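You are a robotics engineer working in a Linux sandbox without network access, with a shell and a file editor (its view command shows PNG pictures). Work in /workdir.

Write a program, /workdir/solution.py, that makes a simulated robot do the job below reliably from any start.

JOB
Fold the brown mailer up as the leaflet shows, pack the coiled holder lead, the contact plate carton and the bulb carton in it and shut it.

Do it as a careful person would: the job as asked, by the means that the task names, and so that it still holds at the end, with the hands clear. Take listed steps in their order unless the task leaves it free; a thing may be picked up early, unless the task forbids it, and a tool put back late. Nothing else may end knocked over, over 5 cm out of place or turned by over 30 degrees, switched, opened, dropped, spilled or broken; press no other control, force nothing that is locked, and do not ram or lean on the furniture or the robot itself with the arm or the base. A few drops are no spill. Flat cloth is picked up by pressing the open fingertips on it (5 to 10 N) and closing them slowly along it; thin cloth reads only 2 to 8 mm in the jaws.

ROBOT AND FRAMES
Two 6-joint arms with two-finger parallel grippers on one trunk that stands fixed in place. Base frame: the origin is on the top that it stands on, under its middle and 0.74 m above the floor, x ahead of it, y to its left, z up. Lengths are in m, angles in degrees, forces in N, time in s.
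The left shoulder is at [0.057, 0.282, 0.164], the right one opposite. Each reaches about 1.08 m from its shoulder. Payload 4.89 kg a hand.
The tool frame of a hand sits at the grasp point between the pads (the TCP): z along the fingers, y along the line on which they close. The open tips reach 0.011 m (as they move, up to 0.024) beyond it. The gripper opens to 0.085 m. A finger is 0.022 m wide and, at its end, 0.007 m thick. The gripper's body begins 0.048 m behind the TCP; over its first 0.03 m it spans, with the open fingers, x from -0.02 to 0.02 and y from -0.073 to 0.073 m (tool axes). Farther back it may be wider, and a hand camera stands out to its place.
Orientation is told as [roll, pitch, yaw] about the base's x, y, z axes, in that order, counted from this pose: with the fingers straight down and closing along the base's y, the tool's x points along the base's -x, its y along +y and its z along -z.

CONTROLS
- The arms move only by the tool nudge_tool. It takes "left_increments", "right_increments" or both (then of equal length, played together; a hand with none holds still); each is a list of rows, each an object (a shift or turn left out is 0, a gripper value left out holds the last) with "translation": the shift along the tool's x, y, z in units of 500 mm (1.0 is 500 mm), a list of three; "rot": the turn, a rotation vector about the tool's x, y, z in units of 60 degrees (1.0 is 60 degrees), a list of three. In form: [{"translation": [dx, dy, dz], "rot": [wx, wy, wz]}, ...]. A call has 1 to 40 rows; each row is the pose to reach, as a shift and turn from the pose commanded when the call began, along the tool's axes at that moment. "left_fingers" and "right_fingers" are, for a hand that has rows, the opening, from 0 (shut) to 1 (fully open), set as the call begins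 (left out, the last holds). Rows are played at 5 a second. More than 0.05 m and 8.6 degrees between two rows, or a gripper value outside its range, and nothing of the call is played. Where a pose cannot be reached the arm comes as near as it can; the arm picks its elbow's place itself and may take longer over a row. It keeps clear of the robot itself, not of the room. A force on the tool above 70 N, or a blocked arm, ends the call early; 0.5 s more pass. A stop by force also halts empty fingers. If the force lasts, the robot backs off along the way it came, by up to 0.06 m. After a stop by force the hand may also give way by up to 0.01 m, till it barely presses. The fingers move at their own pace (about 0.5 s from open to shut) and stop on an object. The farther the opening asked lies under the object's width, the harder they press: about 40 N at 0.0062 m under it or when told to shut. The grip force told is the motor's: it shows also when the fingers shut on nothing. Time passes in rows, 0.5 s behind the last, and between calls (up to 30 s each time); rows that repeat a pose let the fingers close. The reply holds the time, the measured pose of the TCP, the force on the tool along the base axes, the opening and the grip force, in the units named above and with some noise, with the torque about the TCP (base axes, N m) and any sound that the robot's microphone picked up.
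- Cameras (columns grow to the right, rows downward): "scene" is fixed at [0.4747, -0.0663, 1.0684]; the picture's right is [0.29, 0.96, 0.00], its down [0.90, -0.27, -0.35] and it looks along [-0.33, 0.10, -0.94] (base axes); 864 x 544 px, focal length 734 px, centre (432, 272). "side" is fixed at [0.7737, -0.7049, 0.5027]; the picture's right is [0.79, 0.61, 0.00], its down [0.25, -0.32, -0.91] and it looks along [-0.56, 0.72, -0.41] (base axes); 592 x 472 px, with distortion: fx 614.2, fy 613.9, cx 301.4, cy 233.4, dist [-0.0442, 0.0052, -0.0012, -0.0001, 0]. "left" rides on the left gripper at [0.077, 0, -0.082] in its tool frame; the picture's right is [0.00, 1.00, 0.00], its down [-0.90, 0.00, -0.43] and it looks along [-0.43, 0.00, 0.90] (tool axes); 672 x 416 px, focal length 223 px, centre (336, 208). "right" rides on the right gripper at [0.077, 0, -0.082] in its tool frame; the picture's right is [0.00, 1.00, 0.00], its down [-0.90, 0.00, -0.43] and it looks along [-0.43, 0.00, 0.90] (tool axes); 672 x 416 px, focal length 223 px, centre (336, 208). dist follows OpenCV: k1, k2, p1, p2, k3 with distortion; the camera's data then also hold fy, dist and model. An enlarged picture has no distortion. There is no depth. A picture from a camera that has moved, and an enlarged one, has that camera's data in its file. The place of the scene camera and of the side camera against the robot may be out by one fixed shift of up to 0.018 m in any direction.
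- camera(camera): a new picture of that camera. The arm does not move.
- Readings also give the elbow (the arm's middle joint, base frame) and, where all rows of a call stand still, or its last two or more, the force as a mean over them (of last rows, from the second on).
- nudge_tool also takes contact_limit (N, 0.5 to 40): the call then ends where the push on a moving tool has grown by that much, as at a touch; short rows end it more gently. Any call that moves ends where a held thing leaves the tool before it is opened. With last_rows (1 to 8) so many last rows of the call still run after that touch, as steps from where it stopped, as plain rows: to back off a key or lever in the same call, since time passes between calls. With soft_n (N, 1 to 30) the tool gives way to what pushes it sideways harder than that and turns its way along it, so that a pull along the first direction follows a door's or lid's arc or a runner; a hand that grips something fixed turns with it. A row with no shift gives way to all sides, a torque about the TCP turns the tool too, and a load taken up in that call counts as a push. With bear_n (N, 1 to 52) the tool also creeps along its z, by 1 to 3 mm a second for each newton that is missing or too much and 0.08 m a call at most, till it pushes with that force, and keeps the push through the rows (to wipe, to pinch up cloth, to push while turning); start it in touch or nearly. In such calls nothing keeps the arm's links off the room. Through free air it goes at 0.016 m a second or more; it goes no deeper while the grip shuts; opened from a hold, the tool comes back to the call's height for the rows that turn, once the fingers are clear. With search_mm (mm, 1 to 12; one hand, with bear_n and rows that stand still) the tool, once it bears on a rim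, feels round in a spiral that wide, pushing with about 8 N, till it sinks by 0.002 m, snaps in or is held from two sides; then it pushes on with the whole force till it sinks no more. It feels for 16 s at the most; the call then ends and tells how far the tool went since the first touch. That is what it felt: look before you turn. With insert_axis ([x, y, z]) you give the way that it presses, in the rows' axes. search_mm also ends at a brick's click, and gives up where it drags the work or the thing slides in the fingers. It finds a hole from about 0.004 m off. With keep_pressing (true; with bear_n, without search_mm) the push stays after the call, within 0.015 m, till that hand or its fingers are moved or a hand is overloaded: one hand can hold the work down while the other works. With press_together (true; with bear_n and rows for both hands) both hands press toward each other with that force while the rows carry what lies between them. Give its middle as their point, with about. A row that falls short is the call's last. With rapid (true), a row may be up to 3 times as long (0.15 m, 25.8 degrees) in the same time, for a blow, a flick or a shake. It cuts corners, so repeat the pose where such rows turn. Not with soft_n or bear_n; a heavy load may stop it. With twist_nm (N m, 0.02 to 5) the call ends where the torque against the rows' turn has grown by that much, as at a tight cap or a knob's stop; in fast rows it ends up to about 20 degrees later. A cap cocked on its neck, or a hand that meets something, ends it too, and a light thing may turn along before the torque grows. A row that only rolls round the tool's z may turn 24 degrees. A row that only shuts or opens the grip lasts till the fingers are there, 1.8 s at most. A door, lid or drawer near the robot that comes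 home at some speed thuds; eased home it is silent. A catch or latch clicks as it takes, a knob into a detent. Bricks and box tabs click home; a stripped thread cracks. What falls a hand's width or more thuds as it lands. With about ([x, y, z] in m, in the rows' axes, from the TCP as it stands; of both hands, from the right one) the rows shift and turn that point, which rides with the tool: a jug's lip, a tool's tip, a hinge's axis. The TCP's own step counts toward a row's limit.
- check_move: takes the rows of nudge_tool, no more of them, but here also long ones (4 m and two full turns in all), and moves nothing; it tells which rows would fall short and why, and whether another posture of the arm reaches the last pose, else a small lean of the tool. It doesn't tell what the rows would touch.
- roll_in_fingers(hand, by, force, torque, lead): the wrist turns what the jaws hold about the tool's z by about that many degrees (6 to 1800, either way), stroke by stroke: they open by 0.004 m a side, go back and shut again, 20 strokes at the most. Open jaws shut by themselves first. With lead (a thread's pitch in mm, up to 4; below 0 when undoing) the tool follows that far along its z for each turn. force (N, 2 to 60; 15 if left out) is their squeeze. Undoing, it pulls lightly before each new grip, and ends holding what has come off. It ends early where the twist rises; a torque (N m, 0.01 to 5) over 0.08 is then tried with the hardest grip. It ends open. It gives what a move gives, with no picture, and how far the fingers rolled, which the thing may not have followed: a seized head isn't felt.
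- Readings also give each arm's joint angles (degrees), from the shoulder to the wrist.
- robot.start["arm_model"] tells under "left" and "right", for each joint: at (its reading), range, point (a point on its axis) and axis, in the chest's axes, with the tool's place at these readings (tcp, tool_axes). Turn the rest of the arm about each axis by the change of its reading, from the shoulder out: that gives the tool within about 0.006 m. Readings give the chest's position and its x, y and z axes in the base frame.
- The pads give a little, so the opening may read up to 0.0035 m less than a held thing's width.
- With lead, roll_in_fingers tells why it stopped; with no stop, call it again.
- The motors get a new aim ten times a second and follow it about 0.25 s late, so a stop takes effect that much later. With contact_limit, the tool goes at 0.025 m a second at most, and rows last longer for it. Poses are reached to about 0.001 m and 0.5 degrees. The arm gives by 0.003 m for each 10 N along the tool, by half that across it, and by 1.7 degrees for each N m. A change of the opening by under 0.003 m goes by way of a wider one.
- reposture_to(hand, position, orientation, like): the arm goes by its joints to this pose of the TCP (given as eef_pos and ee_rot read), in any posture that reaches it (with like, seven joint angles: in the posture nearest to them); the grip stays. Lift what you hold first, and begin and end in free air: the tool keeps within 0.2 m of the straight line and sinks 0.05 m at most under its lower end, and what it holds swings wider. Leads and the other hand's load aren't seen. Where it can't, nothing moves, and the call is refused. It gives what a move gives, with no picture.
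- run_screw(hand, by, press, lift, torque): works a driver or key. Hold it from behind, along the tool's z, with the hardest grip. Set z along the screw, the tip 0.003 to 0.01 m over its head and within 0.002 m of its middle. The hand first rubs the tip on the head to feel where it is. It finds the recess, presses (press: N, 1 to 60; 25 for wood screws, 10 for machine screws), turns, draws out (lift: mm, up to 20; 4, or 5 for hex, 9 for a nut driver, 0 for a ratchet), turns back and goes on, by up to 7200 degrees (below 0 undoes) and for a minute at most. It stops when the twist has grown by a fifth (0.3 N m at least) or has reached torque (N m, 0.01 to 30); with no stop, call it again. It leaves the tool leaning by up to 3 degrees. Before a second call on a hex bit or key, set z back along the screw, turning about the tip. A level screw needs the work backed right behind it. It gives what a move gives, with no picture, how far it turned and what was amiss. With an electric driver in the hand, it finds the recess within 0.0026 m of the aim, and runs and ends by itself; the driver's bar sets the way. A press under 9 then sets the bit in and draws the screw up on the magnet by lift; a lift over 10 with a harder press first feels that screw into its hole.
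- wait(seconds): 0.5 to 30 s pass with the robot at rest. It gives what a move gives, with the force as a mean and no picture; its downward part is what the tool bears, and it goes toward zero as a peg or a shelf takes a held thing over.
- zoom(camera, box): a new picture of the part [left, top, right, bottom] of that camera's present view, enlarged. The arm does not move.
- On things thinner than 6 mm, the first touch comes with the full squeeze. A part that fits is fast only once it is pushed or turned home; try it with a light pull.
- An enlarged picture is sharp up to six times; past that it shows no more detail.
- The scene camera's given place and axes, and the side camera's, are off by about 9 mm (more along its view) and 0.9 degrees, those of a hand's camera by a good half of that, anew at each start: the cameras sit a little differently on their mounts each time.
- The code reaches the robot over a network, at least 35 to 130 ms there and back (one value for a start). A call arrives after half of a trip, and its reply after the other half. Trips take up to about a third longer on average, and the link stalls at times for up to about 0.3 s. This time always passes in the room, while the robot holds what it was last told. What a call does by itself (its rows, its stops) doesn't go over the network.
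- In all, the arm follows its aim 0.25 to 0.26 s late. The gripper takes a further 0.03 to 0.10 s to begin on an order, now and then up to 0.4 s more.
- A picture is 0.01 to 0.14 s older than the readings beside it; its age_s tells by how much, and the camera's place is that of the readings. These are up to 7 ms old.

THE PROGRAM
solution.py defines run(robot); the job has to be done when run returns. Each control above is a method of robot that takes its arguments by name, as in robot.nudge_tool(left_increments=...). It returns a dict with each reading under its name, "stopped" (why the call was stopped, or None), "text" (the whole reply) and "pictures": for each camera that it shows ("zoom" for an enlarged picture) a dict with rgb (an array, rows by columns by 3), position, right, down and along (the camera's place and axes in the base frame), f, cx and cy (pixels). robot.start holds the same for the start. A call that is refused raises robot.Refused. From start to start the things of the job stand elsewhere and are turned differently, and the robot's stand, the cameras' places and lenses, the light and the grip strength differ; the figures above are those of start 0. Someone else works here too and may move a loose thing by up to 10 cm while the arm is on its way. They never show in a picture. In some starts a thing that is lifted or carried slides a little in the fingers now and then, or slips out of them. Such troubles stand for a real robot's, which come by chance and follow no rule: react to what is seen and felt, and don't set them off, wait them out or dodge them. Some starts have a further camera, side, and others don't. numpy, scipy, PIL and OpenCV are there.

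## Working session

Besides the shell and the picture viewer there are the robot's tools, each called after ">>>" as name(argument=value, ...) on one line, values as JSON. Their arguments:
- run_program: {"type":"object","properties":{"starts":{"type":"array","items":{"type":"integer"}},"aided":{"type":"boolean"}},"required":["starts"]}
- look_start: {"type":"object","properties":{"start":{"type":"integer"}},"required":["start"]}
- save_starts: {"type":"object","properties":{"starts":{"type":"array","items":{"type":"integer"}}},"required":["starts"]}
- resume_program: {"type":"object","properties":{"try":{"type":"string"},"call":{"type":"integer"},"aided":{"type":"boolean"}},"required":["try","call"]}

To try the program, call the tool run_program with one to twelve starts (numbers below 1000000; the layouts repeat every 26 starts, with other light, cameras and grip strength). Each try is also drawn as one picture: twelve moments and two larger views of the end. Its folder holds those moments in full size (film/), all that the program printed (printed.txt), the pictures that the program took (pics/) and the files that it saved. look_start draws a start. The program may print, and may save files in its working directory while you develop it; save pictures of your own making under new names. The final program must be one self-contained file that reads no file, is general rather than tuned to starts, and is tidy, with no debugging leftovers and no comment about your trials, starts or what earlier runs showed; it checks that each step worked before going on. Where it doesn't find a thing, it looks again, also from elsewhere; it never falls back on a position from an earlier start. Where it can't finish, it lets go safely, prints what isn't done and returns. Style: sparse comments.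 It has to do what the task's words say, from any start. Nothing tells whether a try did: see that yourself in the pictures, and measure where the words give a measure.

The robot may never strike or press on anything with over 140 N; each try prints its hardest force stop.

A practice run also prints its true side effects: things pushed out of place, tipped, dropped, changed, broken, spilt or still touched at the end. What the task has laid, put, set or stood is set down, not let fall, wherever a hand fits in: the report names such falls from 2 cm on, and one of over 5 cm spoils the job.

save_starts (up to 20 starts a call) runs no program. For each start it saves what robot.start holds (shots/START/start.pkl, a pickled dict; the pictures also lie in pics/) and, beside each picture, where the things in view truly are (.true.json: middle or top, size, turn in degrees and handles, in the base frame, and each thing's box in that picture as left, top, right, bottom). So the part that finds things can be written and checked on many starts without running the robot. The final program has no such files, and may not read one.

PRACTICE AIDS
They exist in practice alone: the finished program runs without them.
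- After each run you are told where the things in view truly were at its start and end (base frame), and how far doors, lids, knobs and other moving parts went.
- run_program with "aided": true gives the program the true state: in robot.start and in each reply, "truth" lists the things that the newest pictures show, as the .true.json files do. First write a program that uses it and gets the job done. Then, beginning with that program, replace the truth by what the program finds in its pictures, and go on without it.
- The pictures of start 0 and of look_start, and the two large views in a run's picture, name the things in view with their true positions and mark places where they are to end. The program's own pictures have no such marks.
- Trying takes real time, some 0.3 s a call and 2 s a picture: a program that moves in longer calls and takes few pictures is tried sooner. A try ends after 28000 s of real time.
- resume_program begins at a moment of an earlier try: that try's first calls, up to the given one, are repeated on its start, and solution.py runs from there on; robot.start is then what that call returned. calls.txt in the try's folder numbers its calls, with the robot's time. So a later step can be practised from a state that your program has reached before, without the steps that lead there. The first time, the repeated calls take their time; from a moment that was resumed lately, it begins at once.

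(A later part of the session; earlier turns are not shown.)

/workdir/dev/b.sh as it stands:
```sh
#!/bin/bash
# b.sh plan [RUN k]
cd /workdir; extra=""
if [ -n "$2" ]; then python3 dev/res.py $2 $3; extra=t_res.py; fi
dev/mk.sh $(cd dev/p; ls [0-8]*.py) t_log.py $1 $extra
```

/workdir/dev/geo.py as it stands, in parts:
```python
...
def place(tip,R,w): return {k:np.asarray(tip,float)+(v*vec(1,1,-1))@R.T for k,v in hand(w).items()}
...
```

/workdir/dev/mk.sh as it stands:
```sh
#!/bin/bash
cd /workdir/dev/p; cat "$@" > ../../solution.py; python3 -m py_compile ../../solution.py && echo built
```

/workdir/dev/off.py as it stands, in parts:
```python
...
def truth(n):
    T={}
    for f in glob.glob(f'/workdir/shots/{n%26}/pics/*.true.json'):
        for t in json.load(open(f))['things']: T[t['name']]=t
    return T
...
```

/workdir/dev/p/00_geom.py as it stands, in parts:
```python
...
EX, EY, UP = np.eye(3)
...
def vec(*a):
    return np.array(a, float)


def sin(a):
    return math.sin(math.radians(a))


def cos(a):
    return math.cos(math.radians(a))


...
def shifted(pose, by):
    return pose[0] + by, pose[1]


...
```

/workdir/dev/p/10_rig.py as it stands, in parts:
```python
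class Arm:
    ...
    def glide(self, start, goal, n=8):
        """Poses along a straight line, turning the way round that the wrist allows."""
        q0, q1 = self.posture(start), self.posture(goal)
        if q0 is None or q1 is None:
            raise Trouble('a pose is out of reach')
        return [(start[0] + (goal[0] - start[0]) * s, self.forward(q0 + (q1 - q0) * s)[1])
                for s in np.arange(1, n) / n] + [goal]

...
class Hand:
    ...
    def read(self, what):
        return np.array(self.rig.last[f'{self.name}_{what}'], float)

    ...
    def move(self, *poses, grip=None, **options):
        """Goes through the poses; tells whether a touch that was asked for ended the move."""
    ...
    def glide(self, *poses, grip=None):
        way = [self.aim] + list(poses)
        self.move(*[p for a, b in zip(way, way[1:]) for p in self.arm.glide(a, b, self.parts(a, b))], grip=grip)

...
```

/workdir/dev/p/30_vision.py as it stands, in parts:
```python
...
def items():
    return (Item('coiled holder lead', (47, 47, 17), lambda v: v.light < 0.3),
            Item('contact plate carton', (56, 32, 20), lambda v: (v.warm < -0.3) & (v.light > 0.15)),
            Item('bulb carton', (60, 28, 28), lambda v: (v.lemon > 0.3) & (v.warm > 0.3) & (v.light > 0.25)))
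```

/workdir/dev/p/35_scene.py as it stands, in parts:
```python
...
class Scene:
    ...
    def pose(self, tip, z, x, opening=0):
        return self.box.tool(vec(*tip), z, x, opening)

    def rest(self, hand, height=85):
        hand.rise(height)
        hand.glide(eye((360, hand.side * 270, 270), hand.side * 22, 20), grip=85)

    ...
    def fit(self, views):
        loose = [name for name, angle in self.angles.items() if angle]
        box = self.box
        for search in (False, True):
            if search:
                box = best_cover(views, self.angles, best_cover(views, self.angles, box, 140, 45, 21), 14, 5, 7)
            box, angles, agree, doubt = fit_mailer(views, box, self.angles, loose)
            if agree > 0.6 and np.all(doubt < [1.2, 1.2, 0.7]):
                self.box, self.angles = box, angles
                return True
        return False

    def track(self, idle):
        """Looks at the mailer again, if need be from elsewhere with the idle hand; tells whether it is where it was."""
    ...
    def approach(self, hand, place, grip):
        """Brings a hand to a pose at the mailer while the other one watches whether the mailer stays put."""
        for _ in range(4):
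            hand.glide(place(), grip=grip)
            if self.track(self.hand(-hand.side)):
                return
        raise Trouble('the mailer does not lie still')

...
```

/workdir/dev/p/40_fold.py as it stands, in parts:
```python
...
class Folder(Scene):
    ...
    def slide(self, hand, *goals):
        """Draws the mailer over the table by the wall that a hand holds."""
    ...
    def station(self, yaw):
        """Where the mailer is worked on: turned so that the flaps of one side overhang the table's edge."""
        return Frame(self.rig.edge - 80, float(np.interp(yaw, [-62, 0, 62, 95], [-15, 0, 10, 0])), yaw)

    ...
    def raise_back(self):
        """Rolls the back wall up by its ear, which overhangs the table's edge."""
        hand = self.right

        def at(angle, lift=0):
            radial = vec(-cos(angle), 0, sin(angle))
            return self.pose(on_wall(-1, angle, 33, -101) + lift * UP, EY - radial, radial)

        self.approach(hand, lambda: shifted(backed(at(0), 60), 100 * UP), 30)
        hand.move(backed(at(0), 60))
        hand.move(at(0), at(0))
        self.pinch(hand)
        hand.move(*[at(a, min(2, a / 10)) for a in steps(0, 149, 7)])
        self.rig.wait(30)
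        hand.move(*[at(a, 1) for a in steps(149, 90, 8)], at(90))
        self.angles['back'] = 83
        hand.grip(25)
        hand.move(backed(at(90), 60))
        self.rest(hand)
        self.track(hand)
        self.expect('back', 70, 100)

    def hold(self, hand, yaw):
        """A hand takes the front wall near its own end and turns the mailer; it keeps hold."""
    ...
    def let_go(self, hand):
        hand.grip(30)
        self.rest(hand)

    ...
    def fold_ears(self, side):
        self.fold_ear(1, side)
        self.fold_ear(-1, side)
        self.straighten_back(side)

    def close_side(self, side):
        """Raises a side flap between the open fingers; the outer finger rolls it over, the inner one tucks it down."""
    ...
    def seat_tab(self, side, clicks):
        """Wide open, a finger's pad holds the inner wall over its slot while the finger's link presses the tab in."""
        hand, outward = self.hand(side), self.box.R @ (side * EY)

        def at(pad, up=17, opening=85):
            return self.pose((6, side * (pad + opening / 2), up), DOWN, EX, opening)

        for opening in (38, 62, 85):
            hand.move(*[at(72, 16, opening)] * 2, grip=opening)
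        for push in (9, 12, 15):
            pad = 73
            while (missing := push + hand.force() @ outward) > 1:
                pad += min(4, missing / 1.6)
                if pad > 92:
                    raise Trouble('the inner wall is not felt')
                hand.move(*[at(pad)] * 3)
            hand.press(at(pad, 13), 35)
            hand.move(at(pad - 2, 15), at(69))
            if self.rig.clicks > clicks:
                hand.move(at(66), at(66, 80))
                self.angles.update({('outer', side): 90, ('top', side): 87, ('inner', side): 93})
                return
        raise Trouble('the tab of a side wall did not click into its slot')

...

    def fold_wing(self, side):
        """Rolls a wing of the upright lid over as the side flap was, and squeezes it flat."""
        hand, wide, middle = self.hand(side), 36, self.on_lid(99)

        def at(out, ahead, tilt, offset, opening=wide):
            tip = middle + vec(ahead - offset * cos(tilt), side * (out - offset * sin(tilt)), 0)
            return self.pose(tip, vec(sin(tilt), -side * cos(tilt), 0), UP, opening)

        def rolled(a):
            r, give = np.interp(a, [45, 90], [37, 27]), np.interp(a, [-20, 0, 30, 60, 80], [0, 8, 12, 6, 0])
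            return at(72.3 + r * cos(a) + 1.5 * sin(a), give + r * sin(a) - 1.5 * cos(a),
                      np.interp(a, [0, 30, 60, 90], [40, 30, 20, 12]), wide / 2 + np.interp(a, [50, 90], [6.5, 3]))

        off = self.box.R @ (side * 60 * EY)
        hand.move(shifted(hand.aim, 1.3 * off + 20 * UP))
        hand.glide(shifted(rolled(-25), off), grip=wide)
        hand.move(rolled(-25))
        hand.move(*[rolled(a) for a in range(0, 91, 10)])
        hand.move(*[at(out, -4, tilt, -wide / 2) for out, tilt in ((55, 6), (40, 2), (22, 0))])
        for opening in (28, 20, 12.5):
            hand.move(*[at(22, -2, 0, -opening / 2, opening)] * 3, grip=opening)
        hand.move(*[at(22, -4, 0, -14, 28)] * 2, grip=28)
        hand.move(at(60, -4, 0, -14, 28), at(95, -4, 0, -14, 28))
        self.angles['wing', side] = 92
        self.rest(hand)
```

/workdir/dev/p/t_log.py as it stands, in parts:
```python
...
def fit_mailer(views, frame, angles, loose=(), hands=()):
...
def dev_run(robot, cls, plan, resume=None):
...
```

>>> resume_program(try="047_start18", call=105, aided=true)

```text
start 18: the program ran to its end; ended at 376 s after 113 calls; force stops 0; side effects: kit box front is still touched; kit box right inner is still touched; picture: runs/054_start18/film.png
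truly, at the start (base frame, m): brown mailer middle [0.15, 0.033, 0.002], turned 121.0 degrees; coiled holder lead middle [0.054, -0.284, 0.009], turned -71.0 degrees; brown mailer inside top [0.147, 0.031, 0.003], turned 121.0 degrees; contact plate carton middle [0.028, 0.292, 0.01], turned -122.0 degrees; bulb carton middle [0.224, 0.384, 0.014], turned -107.0 degrees; brown mailer left front ear middle [0.269, -0.016, 0.002], turned to -0.0 degrees (shut 90.0, open 0.0); brown mailer front wall middle [0.218, 0.073, 0.002], turned to 0.0 degrees (shut 90.0, open 0.0); brown mailer left outer wall middle [0.206, -0.063, 0.002], turned to -0.0 degrees (shut 90.0, open 0.0); brown mailer left wall top middle [0.222, -0.089, 0.002], turned to -0.0 degrees (shut 90.0, open 0.0); brown mailer left inner wall middle [0.237, -0.115, 0.002], turned to -0.0 degrees (shut 90.0, open 0.0); brown mailer right front ear middle [0.165, 0.16, 0.002], turned to -0.0 degrees (shut 90.0, open 0.0); brown mailer left back ear middle [0.135, -0.095, 0.002], turned to 0.0 degrees (shut 90.0, open 0.0); brown mailer right outer wall middle [0.094, 0.128, 0.002], turned to -0.0 degrees (shut 90.0, open 0.0)
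truly, at the end (base frame, m): brown mailer middle [0.216, -0.016, 0.002], turned 28.0 degrees; coiled holder lead middle [0.054, -0.284, 0.009], turned -71.0 degrees; brown mailer inside top [0.214, -0.012, 0.003], turned 28.0 degrees; contact plate carton middle [0.028, 0.292, 0.01], turned -122.0 degrees; bulb carton middle [0.224, 0.384, 0.014], turned -107.0 degrees; brown mailer right wall top middle [0.319, 0.04, 0.043], turned to 119.4 degrees (shut 90.0, open 0.0); brown mailer right outer wall middle [0.306, 0.033, 0.022], turned to 48.1 degrees (shut 90.0, open 0.0); brown mailer front wall middle [0.241, -0.061, 0.029], turned to 89.9 degrees (shut 90.0, open 0.0); brown mailer left front ear middle [0.159, -0.08, 0.028], turned to 89.4 degrees (shut 90.0, open 0.0); brown mailer right inner wall middle [0.294, 0.026, 0.054], turned to -8.9 degrees (shut 90.0, open 0.0); brown mailer left inner wall middle [0.149, -0.052, 0.03], turned to 92.7 degrees (shut 90.0, open 0.0); brown mailer left wall top middle [0.145, -0.054, 0.057], turned to 86.6 degrees (shut 90.0, open 0.0); brown mailer right front ear middle [0.296, -0.006, 0.028], turned to 103.0 degrees (shut 90.0, open 0.0); brown mailer left outer wall middle [0.143, -0.056, 0.029], turned to 89.5 degrees (shut 90.0, open 0.0); brown mailer right back ear middle [0.274, 0.05, 0.029], turned to 83.4 degrees (shut 90.0, open 0.0); brown mailer right lid wing middle [0.27, 0.061, 0.108], turned to 53.4 degrees (shut 90.0, open 0.0)
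truly, parts that move: brown mailer left front ear turns from 90 (shut) to 0 (open) degrees: -0 at the start, -0 to 103.6 on the way, 89.4 at the end; brown mailer front wall turns from 90 (shut) to 0 (open) degrees: 0 at the start, 0 to 91.4 on the way, 89.9 at the end; brown mailer left outer wall turns from 90 (shut) to 0 (open) degrees: -0 at the start, -0 to 90.9 on the way, 89.5 at the end; brown mailer left wall top turns from 90 (shut) to 0 (open) degrees: -0 at the start, -0.9 to 89.7 on the way, 86.6 at the end; brown mailer left inner wall turns from 90 (shut) to 0 (open) degrees: -0 at the start, -0.4 to 109.6 on the way, 92.7 at the end; brown mailer right front ear turns from 90 (shut) to 0 (open) degrees: -0 at the start, -1 to 172 on the way, 103 at the end; brown mailer left back ear turns from 90 (shut) to 0 (open) degrees: 0 at the start, 0 to 99.4 on the way, 89.5 at the end; brown mailer right outer wall turns from 90 (shut) to 0 (open) degrees: -0 at the start, -0 to 91.1 on the way, 48.1 at the end
== 5 side at call 105
   [129] heard: click
== 6 wing at call 138
   [157] STOP stopped in row 2 (right hand): the held thing left the tool; the commanded pose is now the
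   [159] STOP stopped in row 2 (right hand): the held thing left the tool; the commanded pose is now the
== 7 track at call 164
   [166] fit r2 [217.8  10.7  61.8] d [-2.   1.7  0. ] agree 0.76 [0.3 0.2 0.1] front=88 back=86 fe-=100 be-=100 outer-=90 top-=87 inner-=93 wing-=92
        true [0.219, 0.011, 0.002] 62.0 F=90 B=88 rbe=-6 lid=5 lfe=89 li=90 lt=90
== 8 let go at call 166
== 9 hold at call 169
   [173] fit r2 [225.1  11.8  67.5] d [7.2 1.1 5.7] agree 0.35 [1.6 0.7 0.4] front=89 back=98 fe-=100 be-=100 outer-=90 top-=87 inner-=93 wing-=92
        true [0.181, 0.033, 0.002] 68.0 lt=90 lw=79 lo=90 li=90 lbe=89 F=90 lid=9 B=89
   [173] fit r2 [179.5  30.9  67.9] d [ 1.1  0.4 -2.9] agree 0.79 [0.3 0.2 0.2] front=89 back=92 fe-=100 be-=100 outer-=90 top-=86 inner-=93 wing-=92
        true [0.181, 0.033, 0.002] 68.0 lt=90 lw=79 lo=90 li=90 lbe=89 F=90 lid=9 B=89
   [176] fit r2 [179.5  31.4  67.9] d [0.1 0.6 0. ] agree 0.78 [0.3 0.3 0.2] front=89 back=94 fe-=100 be-=100 outer-=89 top-=85 inner-=93 wing-=67
        true [0.18, 0.033, 0.002] 67.0 lt=90 lw=64 F=90 li=90 lo=90 lid=7 lbe=89 B=89
   [182] fit r2 [217.2 -17.7 -62.2] d [-2.3 -2.7 -0.2] agree 0.79 [0.3 0.3 0.2] front=91 back=92 fe-=100 be-=100 outer-=89 top-=85 inner-=93 wing-=67
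        true [0.218, -0.016, 0.002] -62.0 lfe=89 F=90 lt=90 li=90 lo=90 lbe=89 lw=64 B=89 lid=7
== 10 ears at call 182
== 11 side at call 193
Traceback (most recent call last):
  File "solution.py", line 972, in dev_run
    step()
    ~~~~^^
  File "solution.py", line 991, in <lambda>
    yield 'side', lambda: j.close_side(s)
                          ~~~~~~~~~~~~^^^
  File "solution.py", line 833, in close_side
    self.seat_tab(side, clicks)
    ~~~~~~~~~~~~~^^^^^^^^^^^^^^
  File "solution.py", line 849, in seat_tab
    raise Trouble('the inner wall is not felt')
<run_path>.Trouble: the inner wall is not felt
```

```bash
cd /workdir && sed 's/<lambda>\///; s/dev_run\///; s/  */ /g; s/close_side\///; s/rbe=-6//; s/lbe=89//; s/lfe=89//' runs/054_start18/moves.txt | awk '$1>=138 && $1<=205' | cut -c1-200
```

```text
139 fold_wing l [52.6 46.1 25.1] F[-0.2 1.2 3.2] o2.7 r [ 7.5 -187.6 98.9] F[-0.1 -0.4 0. ] o85.2 | [0.219, 0.01, 0.002] B=83 F=90  li=93 lo=90 lt=86 
141 fold_wing l [52.6 46. 25.1] F[ 1. -0.7 3. ] o2.7 r [-103.3 -150. 98.8] F[-0.6 0. 0.3] o35.5 | [0.219, 0.01, 0.002] B=83 F=90  li=93 lt=86 
143 fold_wing r [-104.7 -89.5 100.2] F[-0.3 0.4 -0.4] o35.5 | [0.219, 0.01, 0.002] B=83 F=90 lbe=90  lt=86 
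145 fold_wing l [53.3 47.2 25.4] F[2.1 4.4 5.5] o2.7 r [-61. -71.6 99.2] F[-2.6 -4.1 1.3] o36.0 | [0.218, 0.011, 0.003] B=91 F=91 lbe=90 li=94 lw=29 lo=90 lt=86 lid=7
147 fold_wing l [53. 48.7 25.2] F[2.2 8.2 6.3] o3.9 r [-52.8 -25.8 98.8] F[-0.9 -6.6 0.1] o42.4 | [0.212, 0.011, 0.002] B=91 F=90 lbe=90 lfe=90 li=90 lw=112 lo=90 lt=90 lid=9
149 fold_wing l [52.8 48.4 25.1] F[1.5 7.2 5.5] o3.9 r [-54.1 -24.9 99.1] F[-0.3 -6.3 0.4] o35.1 | [0.213, 0.011, 0.002] B=89 F=90 lbe=90 lfe=90 li=90 lw=114 lo=90 lt=90 lid=7
151 fold_wing l [52.9 48.4 25.1] F[1.1 6.7 5.4] o3.9 r [-58.8 -25.2 98.9] F[ 0.2 -5.4 0.3] o35.1 | [0.213, 0.011, 0.002] B=85 F=90  lfe=90 li=90 lw=114 lo=90 lt=90 lid=7
153 fold_wing l [52.7 48.1 25.2] F[0.7 6.5 4.9] o3.9 r [-62.4 -25.3 99. ] F[ 0.2 -5.1 0.2] o35.1 | [0.213, 0.011, 0.002] B=84 F=90  lfe=90 li=90 lw=114 lo=90 lt=90 lid=6
155 fold_wing l [52.9 48.5 25.2] F[1.7 6.8 5.3] o3.7 r [-56. -25.8 98.8] F[-2.3 -9.4 1.8] o35.1 | [0.213, 0.011, 0.002] B=88 F=90  lfe=90 li=90 lw=114 lo=90 lt=90 lid=5
157 fold_wing r [-57.2 -61.3 98. ] F[-0.1 0.2 1.6] o35.1 | [0.219, 0.011, 0.002] B=88 F=90   li=90 lw=70 lo=90 lt=90 lid=5
159 fold_wing r [-57.2 -70.9 98.8] F[ 0.6 -0.3 0.1] o35.1 | [0.219, 0.011, 0.002] B=88 F=90   li=90 lw=64 lo=90 lt=90 lid=5
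161 fold_wing r [-57.1 -96.6 99.1] F[0.2 0. 0.4] o35.1 | [0.219, 0.011, 0.002] B=88 F=90   li=90 lw=64 lo=90 lt=90
163 fold_wing/rest r [-181. -242.8 149.7] F[ 0.5 -0.2 -0.4] o85.3 | [0.219, 0.011, 0.002] B=88 F=90  li=90 lo=90 lt=90 lid=5 
167 let_go l [52.2 43.7 26.2] F[ 0.1 0.1 -0. ] o30.2
168 rest/rise l [52.5 44.5 85.1] F[ 0. -0.2 0.2] o30.2
169 let_go/rest l [285.4 4.8 151.2] F[ 0.2 0.1 -0.1] o85.3
170 hold/approach r [ 10.3 -77.7 96.5] F[0. 0.1 1.3] o44.2
171 hold/approach r [ 52.1 -45.1 86.9] F[1.5 0.8 3. ] o44.2
174 hold/approach r [ 51.9 -45. 87.1] F[ 0.7 -0.2 0.2] o44.2
177 hold r [ 51.6 -45.5 28.9] F[ 0.1 -0.7 1.5] o44.2
178 hold r [ 51.8 -44.7 24.6] F[0.3 0. 2.3] o2.8
179 hold/pinch r [ 51.9 -44.9 24.6] F[-0.4 -0. 2.9] o2.8
180 hold/slide r [-96.1 -64.1 24.6] F[-0.5 -0.2 3.1] o2.8
183 fold_ears/fold_ear l [ 79.8 179.8 48.3] F[-0.4 -0.7 -0.8] o0.1 r [ 49.8 -42.6 24.6] F[0.5 0.4 3.5] o2.8
184 fold_ears/fold_ear l [ 80. 104.5 17.1] F[ 0.3 -0.1 0.5] o0.1 r [ 49.8 -42.6 24.6] F[0.4 1. 2.9] o2.8
185 fold_ears/fold_ear l [34.2 51.5 18.3] F[-3.8 7. -0.8] o0.1 r [ 50.3 -44.5 24.4] F[ 2.7 -6.3 5. ] o3.1
186 fold_ears/fold_ear l [34.4 51.4 18.2] F[-3.7 7.3 -0.8] o0.1 r [ 50.5 -44.6 24.4] F[ 3.1 -6.8 5.7] o3.1
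187 fold_ears/fold_ear l [ 26.4 153.5 39.1] F[0.4 0. 0.6] o0.1
188 fold_ears/fold_ear l [-78.9 180.2 47.2] F[ 0.2 0.2 -0.2] o0.1 r [ 49.7 -42.4 24.5] F[ 0.4 -0.2 4.1] o3.0
189 fold_ears/fold_ear l [-81.3 105.9 18.3] F[ 0.2 0.4 -0.2] o0.1 r [ 49.7 -42.4 24.5] F[-0. 1. 2.9] o3.0
190 fold_ears/fold_ear l [-33.1 48.9 19.2] F[ 0.5 -0.1 -0.2] o0.1 r [ 49.6 -42.7 24.5] F[0.6 0. 3.4] o3.0
191 fold_ears/fold_ear r [ 49.5 -42.6 24.5] F[-0.3 -0.5 3.8] o3.0
192 fold_ears/fold_ear l [-26.4 151.6 36.6] F[-0.3 0.4 -0.6] o0.1 r [ 49.5 -42.6 24.5] F[-0.6 -0.1 4.5] o3.0
193 fold_ears/straighten_back l [-84.9 171.7 34.7] F[0.6 0.6 0.1] o0.1 r [ 49.9 -42.5 24.5] F[-0.3 -0.1 3.8] o3.0
194 close_side l [ 6.6 233. 72. ] F[ 0.2 -0.7 -0.3] o42.3 r [ 49.9 -42.4 24.5] F[-0.4 -0.8 5.1] o3.0
195 close_side l [ 5.8 171.3 -49.8] F[ 0.7 -0.4 -0.2] o42.3 r [ 50. -42.4 24.5] F[-0.2 0. 5.1] o3.0
196 close_side l [ 5.6 70.4 55.6] F[-0.7 1. 7.1] o45.9 r [ 49.9 -44.4 24.3] F[ 1.5 -4.2 5.7] o3.2
197 close_side l [ 5.5 66.6 31.4] F[ 0.9 4.9 28.6] o47.3 r [ 49.8 -43.8 24.4] F[ 0.1 -4.3 3.3] o3.2
198 close_side l [ 5.5 72.4 30.1] F[ 1.6 8.4 25.9] o36.7 r [ 49.7 -43.8 24.4] F[ 0.2 -3.9 4.3] o3.2
199 close_side l [ 5.7 74.1 29.7] F[ 1.2 -2.5 28.9] o34.8 r [ 49.7 -43.8 24.4] F[ 0. -3.9 4.1] o3.2
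200 close_side l [ 6.5 77.5 30.5] F[ 5.1 -5.6 30.1] o35.3 r [ 49.9 -43.4 24.3] F[ 0.3 -2.9 4.5] o3.2
201 seat_tab l [ 6.8 89.3 32.3] F[ 5.3 -4.9 36.5] o43.5 r [ 49.8 -43.1 24.2] F[ 0.6 -1.1 4.1] o3.2 | [0.216, -0.016, 0.002] F=90  li=92 lo=90 lt=87 rbe=86 rfe=103 ri=18 rw=78 ro=74 rt=87
203 seat_tab l [ 7.3 102. 31.6] F[ 6.5 -3.3 32.1] o67.0 r [ 49.8 -42.8 24.2] F[ 0.1 -0.9 3.1] o3.2 | [0.216, -0.016, 0.002] F=90  li=93 lo=90 lt=87 rbe=86 rfe=103 ri=12 rw=49 ro=75 rt=90
205 seat_tab l [ 8.8 112.3 33. ] F[-1.2 -5.1 44.4] o78.8 r [ 49.7 -42.7 24.2] F[-1.3 -1.8 2.8] o3.2 | [0.216, -0.015, 0.002] F=90 lbe=90  li=93 lo=90 lt=87 rbe=86 rfe=103 ri=-4 ro=72 rt=102
```

View /workdir/runs/054_start18/film.png

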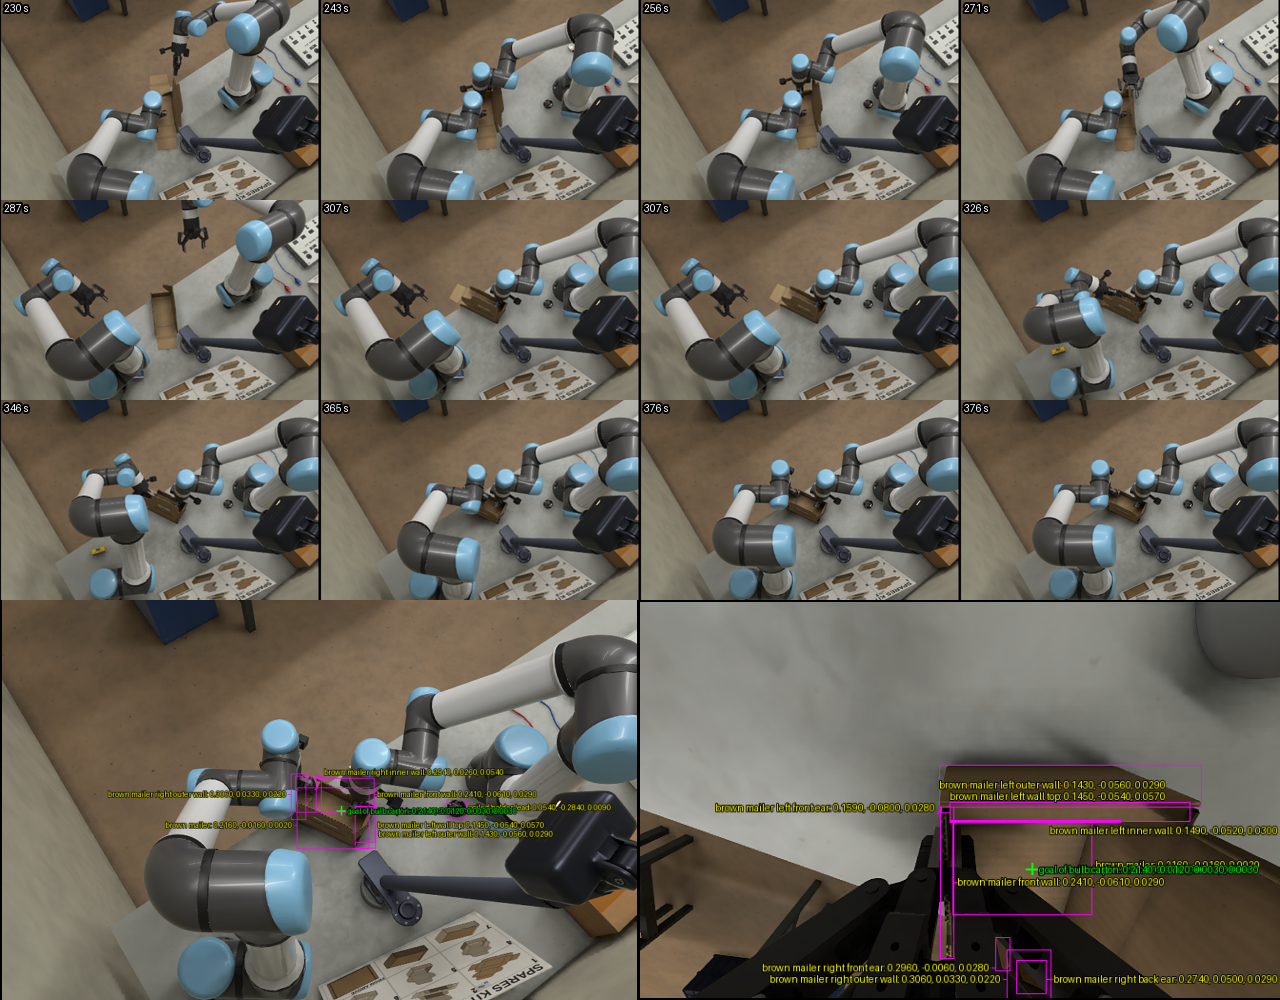

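```bash
cd /workdir
python3 - <<'EOF'
p='/workdir/dev/p/40_fold.py'; s=open(p).read()
a=s.index("    def fold_wing")
s=s[:a]+'''    def fold_wing(self, side):
        """Rolls a wing of the upright lid over with one finger, and squeezes it flat against the lid."""
        hand, wide = self.hand(side), 52

        def at(out, x, tilt=0, offset=wide / 2, opening=wide):
            tip = (x - offset * cos(tilt), side * (out - offset * sin(tilt)), 99)
            return self.pose(tip, vec(sin(tilt), -side * cos(tilt), 0), UP, opening)

        def rolled(a):
            crease, r = np.interp(a, [-25, 0, 80, 135], [-70, -49, -47, -60]), np.interp(a, [0, 90], [37, 35])
            return at(72.3 + r * cos(a) + 1.5 * sin(a), crease + r * sin(a) - 1.5 * cos(a),
                      np.interp(a, [0, 90, 130], [40, 10, 0]), wide / 2 + np.interp(a, [50, 110], [6.5, 0]))

        self.fly(hand, shifted(rolled(-25), self.box.R @ (side * 70 * EY)), wide)
        hand.move(rolled(-25))
        hand.move(*[rolled(a) for a in range(0, 136, 9)], at(22, -36))
        for opening in (32, 25, 18, 12.5):
            hand.move(*[at(22, -66, 0, -opening / 2, opening)] * 3, grip=opening)
        hand.move(*[at(22, -68, 0, -14, 28)] * 2, grip=28)
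        hand.move(at(150, -68, 0, -14, 28))
        self.angles['wing', side] = 92
        self.rest(hand)
'''
s=s.replace("""                self.angles.update({('outer', side): 90, ('top', side): 87, ('inner', side): 93})
""","""                self.angles.update({(name, side): 90 for name in ('outer', 'top', 'inner', 'front ear', 'back ear')})
                self.rest(hand)
""")
s=s.replace("self.angles['back'] = 83","self.angles.update(back=83, lid=0)")
open(p,'w').write(s)
p='/workdir/dev/p/35_scene.py'; s=open(p).read()
s=s.replace("""        loose = [name for name, angle in self.angles.items() if angle]
        box = self.box
""","""        box = self.box
""").replace("fit_mailer(views, box, self.angles, loose)","fit_mailer(views, box, self.angles, list(self.angles))")
s=s.replace("""            hand.glide(place(), grip=grip)
""","""            self.fly(hand, place(), grip)
""")
s=s.replace("""    def rest(self, hand, height=85):""","""    def fly(self, hand, pose, grip=None):
        \"\"\"Takes a hand to a pose over the top of the lid, if that stands.\"\"\"
        height = 255 if 'back' in self.angles else 0
        hand.glide(*[shifted(p, (height - p[0][2]) * UP) for p in (hand.aim, pose) if p[0][2] < height], pose, grip=grip)

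    def rest(self, hand, height=85):""")
open(p,'w').write(s)
EOF
cat > dev/p/t_fold.py <<'EOF'

PROBE = ("fold_wing",)


def plan(j):
    yield 'survey', j.survey
    yield 'front', j.raise_front
    yield 'back', j.raise_back
    for s in (-1, 1):
        yield 'hold', lambda: j.hold(j.hand(-s), -62 * s)
        yield 'ears', lambda: j.fold_ears(s)
        yield 'side', lambda: j.close_side(s)
        if s < 0: yield 'let go', lambda: (j.angles.update({'lid': 0, ('front ear', -1): 90, ('back ear', -1): 90}), j.rest(j.right), j.let_go(j.left))
    yield 'track', lambda: j.track(j.left)
    yield 'wing', lambda: j.fold_wing(1)
    yield 'let go', lambda: j.let_go(j.right)
    yield 'hold', lambda: j.hold(j.left, 62)
    yield 'wing', lambda: j.fold_wing(-1)
    yield 'slide', lambda: j.slide(j.left, j.station(0))
    yield 'let go', lambda: j.let_go(j.left)
    yield 'track', lambda: j.track(j.left)


def run(robot):
    dev_run(robot, Folder, plan, globals().get('RESUME'))
EOF
dev/b.sh t_fold.py 054 6; cat dev/fake.py | head -70
```

```text
resume 054_start18 call 138
built
"""kinematic dry run: checks reach, joint limits, wrist distance, left elbow"""
exec(open('/workdir/dev/off.py').read())
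import traceback,warnings; warnings.simplefilter('ignore')
class Fake:
    Refused=type('Refused',(Exception,),{})
    def __init__(self,n):
        self.start=pickle.load(open(f'/workdir/shots/{n}/start.pkl','rb')); self.state=dict(self.start); self.state['text']=''; self.state['stopped']=None
        self.q={h:np.array(self.start[h+'_joint angles'])[Arm.USED] for h in SIDE}
        self.P={h:ARM[h].forward(self.q[h])[:2] for h in SIDE}; self.notes={}
        for h in SIDE: self.put(h); self.state[h+'_force']=[0,0,0]
        self.start=dict(self.state)
    def put(self,h):
        p,R=self.P[h]; self.state[h+'_eef_pos']=p/1000; self.state[h+'_ee_rot']=Rotation.from_matrix(R@np.diag([-1.,1,-1])).as_euler('xyz',degrees=True)
        self.state[h+'_joint angles']=np.insert(self.q[h],2,0)
    def note(self,key,val,worse=max):
        fr=[f.name for f in traceback.extract_stack() if f.name not in('move','glide','grip','call','nudge_tool','note','<lambda>','<module>','settle','rise')][-2:]
        k=(key,'/'.join(fr)); self.notes[k]=round(worse(self.notes.get(k,val),val))
    def nudge_tool(self,**kw):
        for h in SIDE:
            if h+'_fingers' in kw: self.state[h+'_opening']=max(.003,kw[h+'_fingers']*.085)
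            p0,R0=self.P[h]
            for row in kw.get(h+'_increments',[]):
                P=self.P[h]=p0+R0@vec(*row['translation'])*500,R0@spin(vec(*row['rot'])*60)
                A=ARM[h]; q=A.solve(P,self.q[h])
                if q is None: self.note(h+' unreachable',1); continue
                if np.abs(q-self.q[h]).max()>25: self.note(h+' jump',np.abs(q-self.q[h]).max())
                self.q[h]=q; pts=A.forward(q)[2]
                for i in np.flatnonzero((q<A.low+3)|(q>A.high-3)): self.note(h+f' limit j{i+1}',abs(q[i]))
                w=norm((P[0]-242*P[1][:,2]-A.base)[:2])
                if w<285: self.note(h+' wrist',w,min)
                if abs(q[4])<12: self.note(h+' j5',abs(q[4]),min)
                if q[2]<25: self.note(h+' j3',q[2],min)
                if h=='left' and pts[2][1]>480: self.note('elbow',pts[2][1])
                if h=='left' and pts[3][1]>480: self.note('wrist1',pts[3][1])
                if os.environ.get('V') and h=='left' and pts[2:,1].max()>490: print(P[0].round(),P[1][:,2],P[1][:,0],pts[2].round(),pts[3].round(),q.round())
            self.put(h)
        self.state['text']='heard: click'
        return dict(self.state)
    def wait(self,**kw): return dict(self.state)
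    def check_move(self,**kw): return dict(text='all reached')
def stub(cls,n,edge):
    class J(cls):
        def track(self,hand): return True
        def survey(self):
            T=truth(n); m=T['brown mailer']; self.box=Frame(m['centre'][0]*1000,m['centre'][1]*1000,m['yaw']-90); self.rig.edge=edge
            for i in self.items: i.frame=Frame(*vec(*T[i.name]['centre'][:2])*1000,T[i.name]['yaw']) if i.name in T else None
            for h in self.hands:
                self.rest(h)
                for y, toward, tilt in ((40, 0, 15), (30, 60, 8), (0, -75, 0)): h.glide(eye((230 + 5 * tilt, h.side * y, 290), h.side * toward, tilt))
                self.rest(h)
        def prise_front(self,hand,y): hand.move(self.pose((113,y,0),DOWN,EY),self.pose((88,y,45),DOWN,EY))
    return J
Hand.press=lambda self,pose,force: self.move(pose)
if __name__=='__main__':
    exec(open('/workdir/dev/p/t_fold.py').read())
    for n,edge in ((3,285),(5,365),(16,300),(7,285),(10,320)):
        F=Fake(n); j=stub(Folder,n,edge)(F)
        try:
            for name,step in plan(j): step()
        except Trouble as t: print('TROUBLE',name,t)
        print(n,edge,F.notes)
```

>>> resume_program(try="054_start18", call=138, aided=true)

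```text
start 18: the program ran to its end; ended at 447 s after 115 calls; force stops 0; side effects: none; picture: runs/055_start18/film.png
truly, at the start (base frame, m): brown mailer middle [0.15, 0.033, 0.002], turned 121.0 degrees; coiled holder lead middle [0.054, -0.284, 0.009], turned -71.0 degrees; brown mailer inside top [0.147, 0.031, 0.003], turned 121.0 degrees; contact plate carton middle [0.028, 0.292, 0.01], turned -122.0 degrees; bulb carton middle [0.224, 0.384, 0.014], turned -107.0 degrees; brown mailer left front ear middle [0.269, -0.016, 0.002], turned to -0.0 degrees (shut 90.0, open 0.0); brown mailer front wall middle [0.218, 0.073, 0.002], turned to 0.0 degrees (shut 90.0, open 0.0); brown mailer left outer wall middle [0.206, -0.063, 0.002], turned to -0.0 degrees (shut 90.0, open 0.0); brown mailer left wall top middle [0.222, -0.089, 0.002], turned to -0.0 degrees (shut 90.0, open 0.0); brown mailer left inner wall middle [0.237, -0.115, 0.002], turned to -0.0 degrees (shut 90.0, open 0.0); brown mailer right front ear middle [0.165, 0.16, 0.002], turned to -0.0 degrees (shut 90.0, open 0.0); brown mailer left back ear middle [0.135, -0.095, 0.002], turned to 0.0 degrees (shut 90.0, open 0.0); brown mailer right outer wall middle [0.094, 0.128, 0.002], turned to -0.0 degrees (shut 90.0, open 0.0)
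truly, at the end (base frame, m): brown mailer middle [0.222, 0.002, 0.002], turned 91.0 degrees; coiled holder lead middle [0.054, -0.284, 0.009], turned -71.0 degrees; brown mailer inside top [0.218, 0.002, 0.003], turned 91.0 degrees; contact plate carton middle [0.028, 0.292, 0.01], turned -122.0 degrees; bulb carton middle [0.224, 0.384, 0.014], turned -107.0 degrees; brown mailer left wall top middle [0.223, -0.078, 0.057], turned to 85.3 degrees (shut 90.0, open 0.0); brown mailer right wall top middle [0.22, 0.082, 0.056], turned to 91.5 degrees (shut 90.0, open 0.0); brown mailer left outer wall middle [0.223, -0.082, 0.029], turned to 89.5 degrees (shut 90.0, open 0.0); brown mailer right outer wall middle [0.22, 0.085, 0.029], turned to 89.5 degrees (shut 90.0, open 0.0); brown mailer left inner wall middle [0.223, -0.074, 0.03], turned to 93.9 degrees (shut 90.0, open 0.0); brown mailer right inner wall middle [0.22, 0.078, 0.03], turned to 87.7 degrees (shut 90.0, open 0.0); brown mailer left lid wing middle [0.179, -0.07, 0.109], turned to 93.5 degrees (shut 90.0, open 0.0); brown mailer right lid wing middle [0.176, 0.072, 0.109], turned to 93.7 degrees (shut 90.0, open 0.0); brown mailer left back ear middle [0.191, -0.079, 0.03], turned to 89.4 degrees (shut 90.0, open 0.0); brown mailer right back ear middle [0.188, 0.081, 0.03], turned to 89.4 degrees (shut 90.0, open 0.0); brown mailer front wall middle [0.273, 0.003, 0.029], turned to 90.2 degrees (shut 90.0, open 0.0)
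truly, parts that move: brown mailer left front ear turns from 90 (shut) to 0 (open) degrees: -0 at the start, -0 to 103.6 on the way, 89.4 at the end; brown mailer front wall turns from 90 (shut) to 0 (open) degrees: 0 at the start, 0 to 90.6 on the way, 90.2 at the end; brown mailer left outer wall turns from 90 (shut) to 0 (open) degrees: -0 at the start, -0 to 90.9 on the way, 89.5 at the end; brown mailer left wall top turns from 90 (shut) to 0 (open) degrees: -0 at the start, -0.9 to 88.7 on the way, 85.3 at the end; brown mailer left inner wall turns from 90 (shut) to 0 (open) degrees: -0 at the start, -0.4 to 109.6 on the way, 93.9 at the end; brown mailer right front ear turns from 90 (shut) to 0 (open) degrees: -0 at the start, -1 to 171.3 on the way, 89.4 at the end; brown mailer left back ear turns from 90 (shut) to 0 (open) degrees: 0 at the start, 0 to 99.4 on the way, 89.4 at the end; brown mailer right outer wall turns from 90 (shut) to 0 (open) degrees: -0 at the start, -0 to 91 on the way, 89.5 at the end
== 6 let go at call 138
== 7 hold at call 142
   [146] fit r2 [217.8   8.4  62.1] d [-2.1 -0.6  0.3] agree 0.84 [0.2 0.3 0.2] front=88 back=83 fe-=90 be-=90 outer-=89 top-=86 inner-=93 lid=-9
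        true [0.219, 0.01, 0.002] 62.0 lt=86 F=90 li=93 lo=90 lbe=90 B=83
   [152] fit r2 [220.9 -15.5 -62.1] d [ 1.4 -0.5 -0.1] agree 0.79 [0.2 0.3 0.2] front=90 back=84 fe-=90 be-=89 outer-=89 top-=86 inner-=93 lid=-1
        true [0.221, -0.015, 0.002] -62.0 F=90 li=93 lt=86 lo=90 lbe=90 B=83 rbe=-6
== 8 ears at call 152
== 9 side at call 163
   [185] heard: click
== 10 track at call 192
   [194] fit r2 [220.4 -14.8 -62. ] d [-0.5  0.7  0.1] agree 0.71 [0.2 0.3 0.2] front=90 back=85 fe-=90 be-=89 outer-=89 top-=86 inner-=93 lid=-0 fe+=90 be+=90 outer+=90 top+=90 inner+=90
        true [0.221, -0.014, 0.002] -62.0 lfe=89 F=90 li=94 lt=86 lo=90 lbe=90 B=84 ri=87 rt=92
== 11 wing at call 194
== 12 let go at call 214
== 13 hold at call 217
   [221] fit r2 [218.8 -15.5 -62.5] d [-1.5 -0.7 -0.5] agree 0.89 [0.3 0.2 0.1] front=89 back=84 fe-=90 be-=89 outer-=90 top-=86 inner-=93 lid=0 fe+=90 be+=90 outer+=88 top+=89 inner+=90 wing+=93
        true [0.221, -0.014, 0.002] -62.0 rt=92 F=90 rw=94 ri=88 ro=90 rbe=89 B=84 lt=85 lfe=89
   [227] fit r2 [219.8   9.7  60.9] d [ 0.3 -0.3 -1.1] agree 0.94 [0.4 0.3 0.2] front=91 back=83 fe-=90 be-=89 outer-=90 top-=86 inner-=93 lid=1 fe+=90 be+=89 outer+=90 top+=89 inner+=90 wing+=92
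        true [0.22, 0.011, 0.002] 61.0 F=91 rfe=90 rt=92 ri=88 ro=90 rbe=89 rw=94 B=84 lfe=89 li=94 lt=85
== 14 wing at call 227
== 15 slide at call 247
== 16 let go at call 248
== 17 track at call 251
   [253] fit r2 [220.4   0.8   1.2] d [0.9 0.8 1.2] agree 0.99 [0.2 0.2 0.2] front=88 back=85 fe-=89 be-=89 outer-=89 top-=86 inner-=93 lid=-2 fe+=89 be+=89 outer+=89 top+=90 inner+=90 wing+=97 wing-=97
        true [0.222, 0.002, 0.002] 1.0 lt=85 rt=92 lo=90 ro=90 li=94 ri=88 lw=94 rw=94 lbe=89 rbe=89 F=90
```

```bash
cd /workdir
sed 's/<lambda>\///; s/dev_run\///; s/  */ /g' runs/055_start18/moves.txt | awk '$1>=195 && $1<=214' | sed -E 's/ (l|r)(be|fe|i|o|t)=[0-9]+//g' | cut -c1-190; cat dev/off.py; python3 - <<'EOF'
exec(open('/workdir/dev/off.py').read())
for n in range(26):
    T=truth(n); m=T['brown mailer']
    print(n, np.round(vec(*m['centre'][:2])*1000), round(m['yaw']-90), *[f"{k[:5]} {np.round(vec(*T[k]['centre'][:2])*1000)} {T[k]['yaw']:.0f}" if k in T else k[:5]+' -' for k in ('coiled holder lead','contact plate carton','bulb carton')])
EOF
```

```text
195 fold_wing/fly l [-113.1 154.2 99.2] F[-0.2 -0.7 -0.4] o52.1 | [0.221, -0.014, 0.002] B=84 F=90
197 fold_wing l [-110.1 83. 98.8] F[-0.1 0.4 -0.1] o52.1 | [0.221, -0.014, 0.002] B=84 F=90
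199 fold_wing l [-63.3 24.1 97.8] F[0.7 0.4 0.4] o52.1 r [ 50.7 -44.7 24.4] F[-0.6 -1.1 3.7] o3.2 | [0.219, -0.014, 0.002] B=91 F=90 lid=-2 rw=161
201 fold_wing l [-50.3 21.4 99.5] F[1. 0.2 0.1] o31.9 r [ 51. -44.4 24.4] F[-0.5 -0.7 3.6] o3.2 | [0.22, -0.014, 0.002] B=90 F=90 lid=-3 rw=154
203 fold_wing l [-53.1 22.1 98.4] F[0.7 0.3 0.1] o25.2 r [ 51. -44.5 24.4] F[-0.4 -0.1 4. ] o2.7 | [0.22, -0.014, 0.002] B=85 F=90 lid=-3 rw=152
205 fold_wing l [-57.1 21.8 98.8] F[ 0.2 -0.4 0.1] o18.8 r [ 51. -44.3 24.4] F[-0.5 0.2 3.8] o2.7 | [0.221, -0.014, 0.002] B=84 F=90 lid=-2 rw=161
207 fold_wing l [-59.8 22.3 98.7] F[ 0.8 -0.6 -0.1] o13.2 r [ 51.1 -44.4 24.4] F[-0.3 0.2 3.8] o2.7 | [0.22, -0.014, 0.002] B=84 F=90 lid=-2 rw=169
209 fold_wing l [-54. 21.4 99.3] F[0.1 0. 0.3] o28.5 | [0.22, -0.014, 0.002] B=84 F=90 lid=-2 rw=150
211 fold_wing l [-54.5 150.9 99.3] F[-0.2 0.2 -0.4] o27.9 r [ 51.1 -44.6 24.3] F[-0.3 -1. 5. ] o2.7 | [0.221, -0.014, 0.002] B=84 F=90 rw=94
213 fold_wing/rest l [-188.7 244.2 150. ] F[0.7 0.4 0.7] o85.2 r [ 51. -44.4 24.4] F[-0.7 0. 3.2] o2.7 | [0.221, -0.014, 0.002] B=84 F=90
"""offline helpers: exec the program parts"""
import pickle,glob,json,time,sys,types,os
for f in sorted(glob.glob('/workdir/dev/p/[0-8]*.py')): exec(compile(open(f).read(),f,'exec'))
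np.set_printoptions(suppress=True,precision=2,linewidth=170)
def truth(n):
    T={}
    for f in glob.glob(f'/workdir/shots/{n%26}/pics/*.true.json'):
        for t in json.load(open(f))['things']: T[t['name']]=t
    return T
def true_frame(T):
    known={'brown mailer':(0,0),'brown mailer front wall':(51.3,0),'brown mailer back wall':(-51.3,0),'brown mailer left outer wall':(0,-82.9),'brown mailer right outer wall':(0,82.9)}
    for side,s in (('left',-1),('right',1)):
        if abs(T.get(f'brown mailer {side} outer wall',{}).get('now',9))<2:
            known[f'brown mailer {side} wall top']=(0,s*138.1); known[f'brown mailer {side} inner wall']=(0,s*145.3)
    A=np.array([complex(*v) for k,v in known.items() if k in T]); B=np.array([complex(*T[k].get('pivot',T[k]['centre'])[:2]) for k in known if k in T])*1000
    r=np.sum((B-B.mean())*np.conj(A-A.mean())); r/=abs(r); c=B.mean()-r*A.mean()
    return Frame(c.real,c.imag,math.degrees(np.angle(r)))
def fake():
    rig=types.SimpleNamespace(edge=280)
    H={n:types.SimpleNamespace(name=n,mount=np.zeros(6),cast=None) for n in SIDE}
    return rig,H
def draw(view,pic,frame,angles,zoom=2):
    im=cv2.resize(pic['rgb'][...,::-1],None,fx=zoom,fy=zoom,interpolation=cv2.INTER_CUBIC)
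    _,_,px,n=silhouette(view,frame,angles); off=card_edges(view,px,n,2)
    for p,o in zip(px,off): cv2.circle(im,tuple(np.int32((p+.5)*zoom)),2,(0,0,255) if np.isnan(o) else (0,255,0),-1)
    return im
_s=pickle.load(open('/workdir/shots/8/start.pkl','rb'))
ARM={n:Arm(_s['arm_model'][n],vec(*_s['chest position'])*1000) for n in SIDE}
def info(h,pose):
    q=ARM[h].posture(pose)
    if q is None: return 'none'
    _,_,p,d=ARM[h].forward(q)
    return f"q1 {q[0]:.0f} q3 {q[2]:.0f} q5 {q[4]:.0f} q6 {q[5]:.0f} elbow {p[2].round()} wrist {norm((p[4]-ARM[h].base)[:2]):.0f} z {p[3][2]:.0f} {p[4][2]:.0f}"
0 [179. -65.] 32 coile [ 187. -320.] 152 conta [ 70. 237.] 53 bulb  [168. 298.] -129
1 [170. -16.] -16 coile [ 194. -362.] 33 conta [ 72. 267.] 50 bulb  [176. 249.] 115
2 [246.  24.] 8 coile [ 192. -298.] -116 conta [249. 278.] 173 bulb  [107. 242.] -30
3 [197.  97.] 21 coile [  21. -194.] -16 conta [ 19. 272.] -164 bulb  [187. 359.] -138
4 [259. -23.] 4 coile [  30. -291.] 111 conta [ 97. 138.] 83 bulb  [23. 99.] 46
5 [242. -51.] -28 coile [ 259. -324.] 60 conta [  9. 147.] -115 bulb  [169. 234.] -176
6 [195. -16.] 29 coile [  74. -258.] 42 conta [212. 272.] 13 bulb  [ -3. 142.] -106
7 [157.  50.] 33 coile [ 204. -221.] 160 conta [258. 231.] -82 bulb  [103. 306.] -99
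8 [217.  -8.] 4 coile [ 235. -310.] 139 conta [ 72. 213.] 41 bulb  [227. 257.] 71
9 [158. -27.] -11 coile [  14. -274.] -178 conta [220. 241.] -70 bulb  [122. 244.] -101
10 [199. -47.] 36 coile [ 170. -282.] 52 conta [250. 259.] 82 bulb  [256. 163.] -53
11 [183.  -3.] 11 coile [ 233. -263.] -46 conta [264. 269.] 152 bulb  [279. 168.] 156
12 [159. -15.] 6 coile [ 273. -226.] -159 conta [157. 271.] -76 bulb  [ 73. 250.] 2
13 [157. -20.] 19 coile [ 136. -281.] 105 conta [ 32. 294.] 9 bulb  [254. 176.] -143
14 [237.  -2.] 27 coile [  94. -273.] 113 conta [ 98. 234.] -46 bulb  [261. 217.] -17
15 [156. -44.] 1 coile [  52. -224.] -12 conta [ 56. 295.] -37 bulb  [212. 228.] 180
16 [157. -97.] -23 coile [ 290. -326.] -149 conta [ 94. 285.] -87 bulb  [112. 203.] -55
17 [236.   9.] -9 coile [  71. -294.] -32 conta [ -6. 239.] -70 bulb  [228. 289.] 49
18 [150.  33.] 31 coile [  54. -284.] -71 conta [ 28. 292.] -122 bulb  [224. 384.] -107
19 [154. -21.] 8 coile [ 280. -420.] 103 conta [186. 320.] -48 bulb  [148. 235.] -94
20 [150.  29.] 14 coile [ 234. -251.] -91 conta [ 33. 265.] -37 bulb  [227. 288.] 102
21 [221.   4.] 30 coile [ 213. -301.] -172 conta [169. 250.] 167 bulb  [ 69. 242.] 91
22 [201. -84.] 11 coile [ 125. -301.] 155 conta [227. 169.] -138 bulb  [234. 300.] 88
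23 [159.  49.] 13 coile [ 208. -242.] -147 conta [257. 250.] -169 bulb  [291. 165.] 73
24 [264.   7.] -6 coile [ 217. -301.] -18 conta [139. 259.] 116 bulb  [217. 304.] 92
25 [216.  16.] 28 coile [ 135. -259.] -11 conta [197. 331.] -115 bulb  [110. 294.] -45
```

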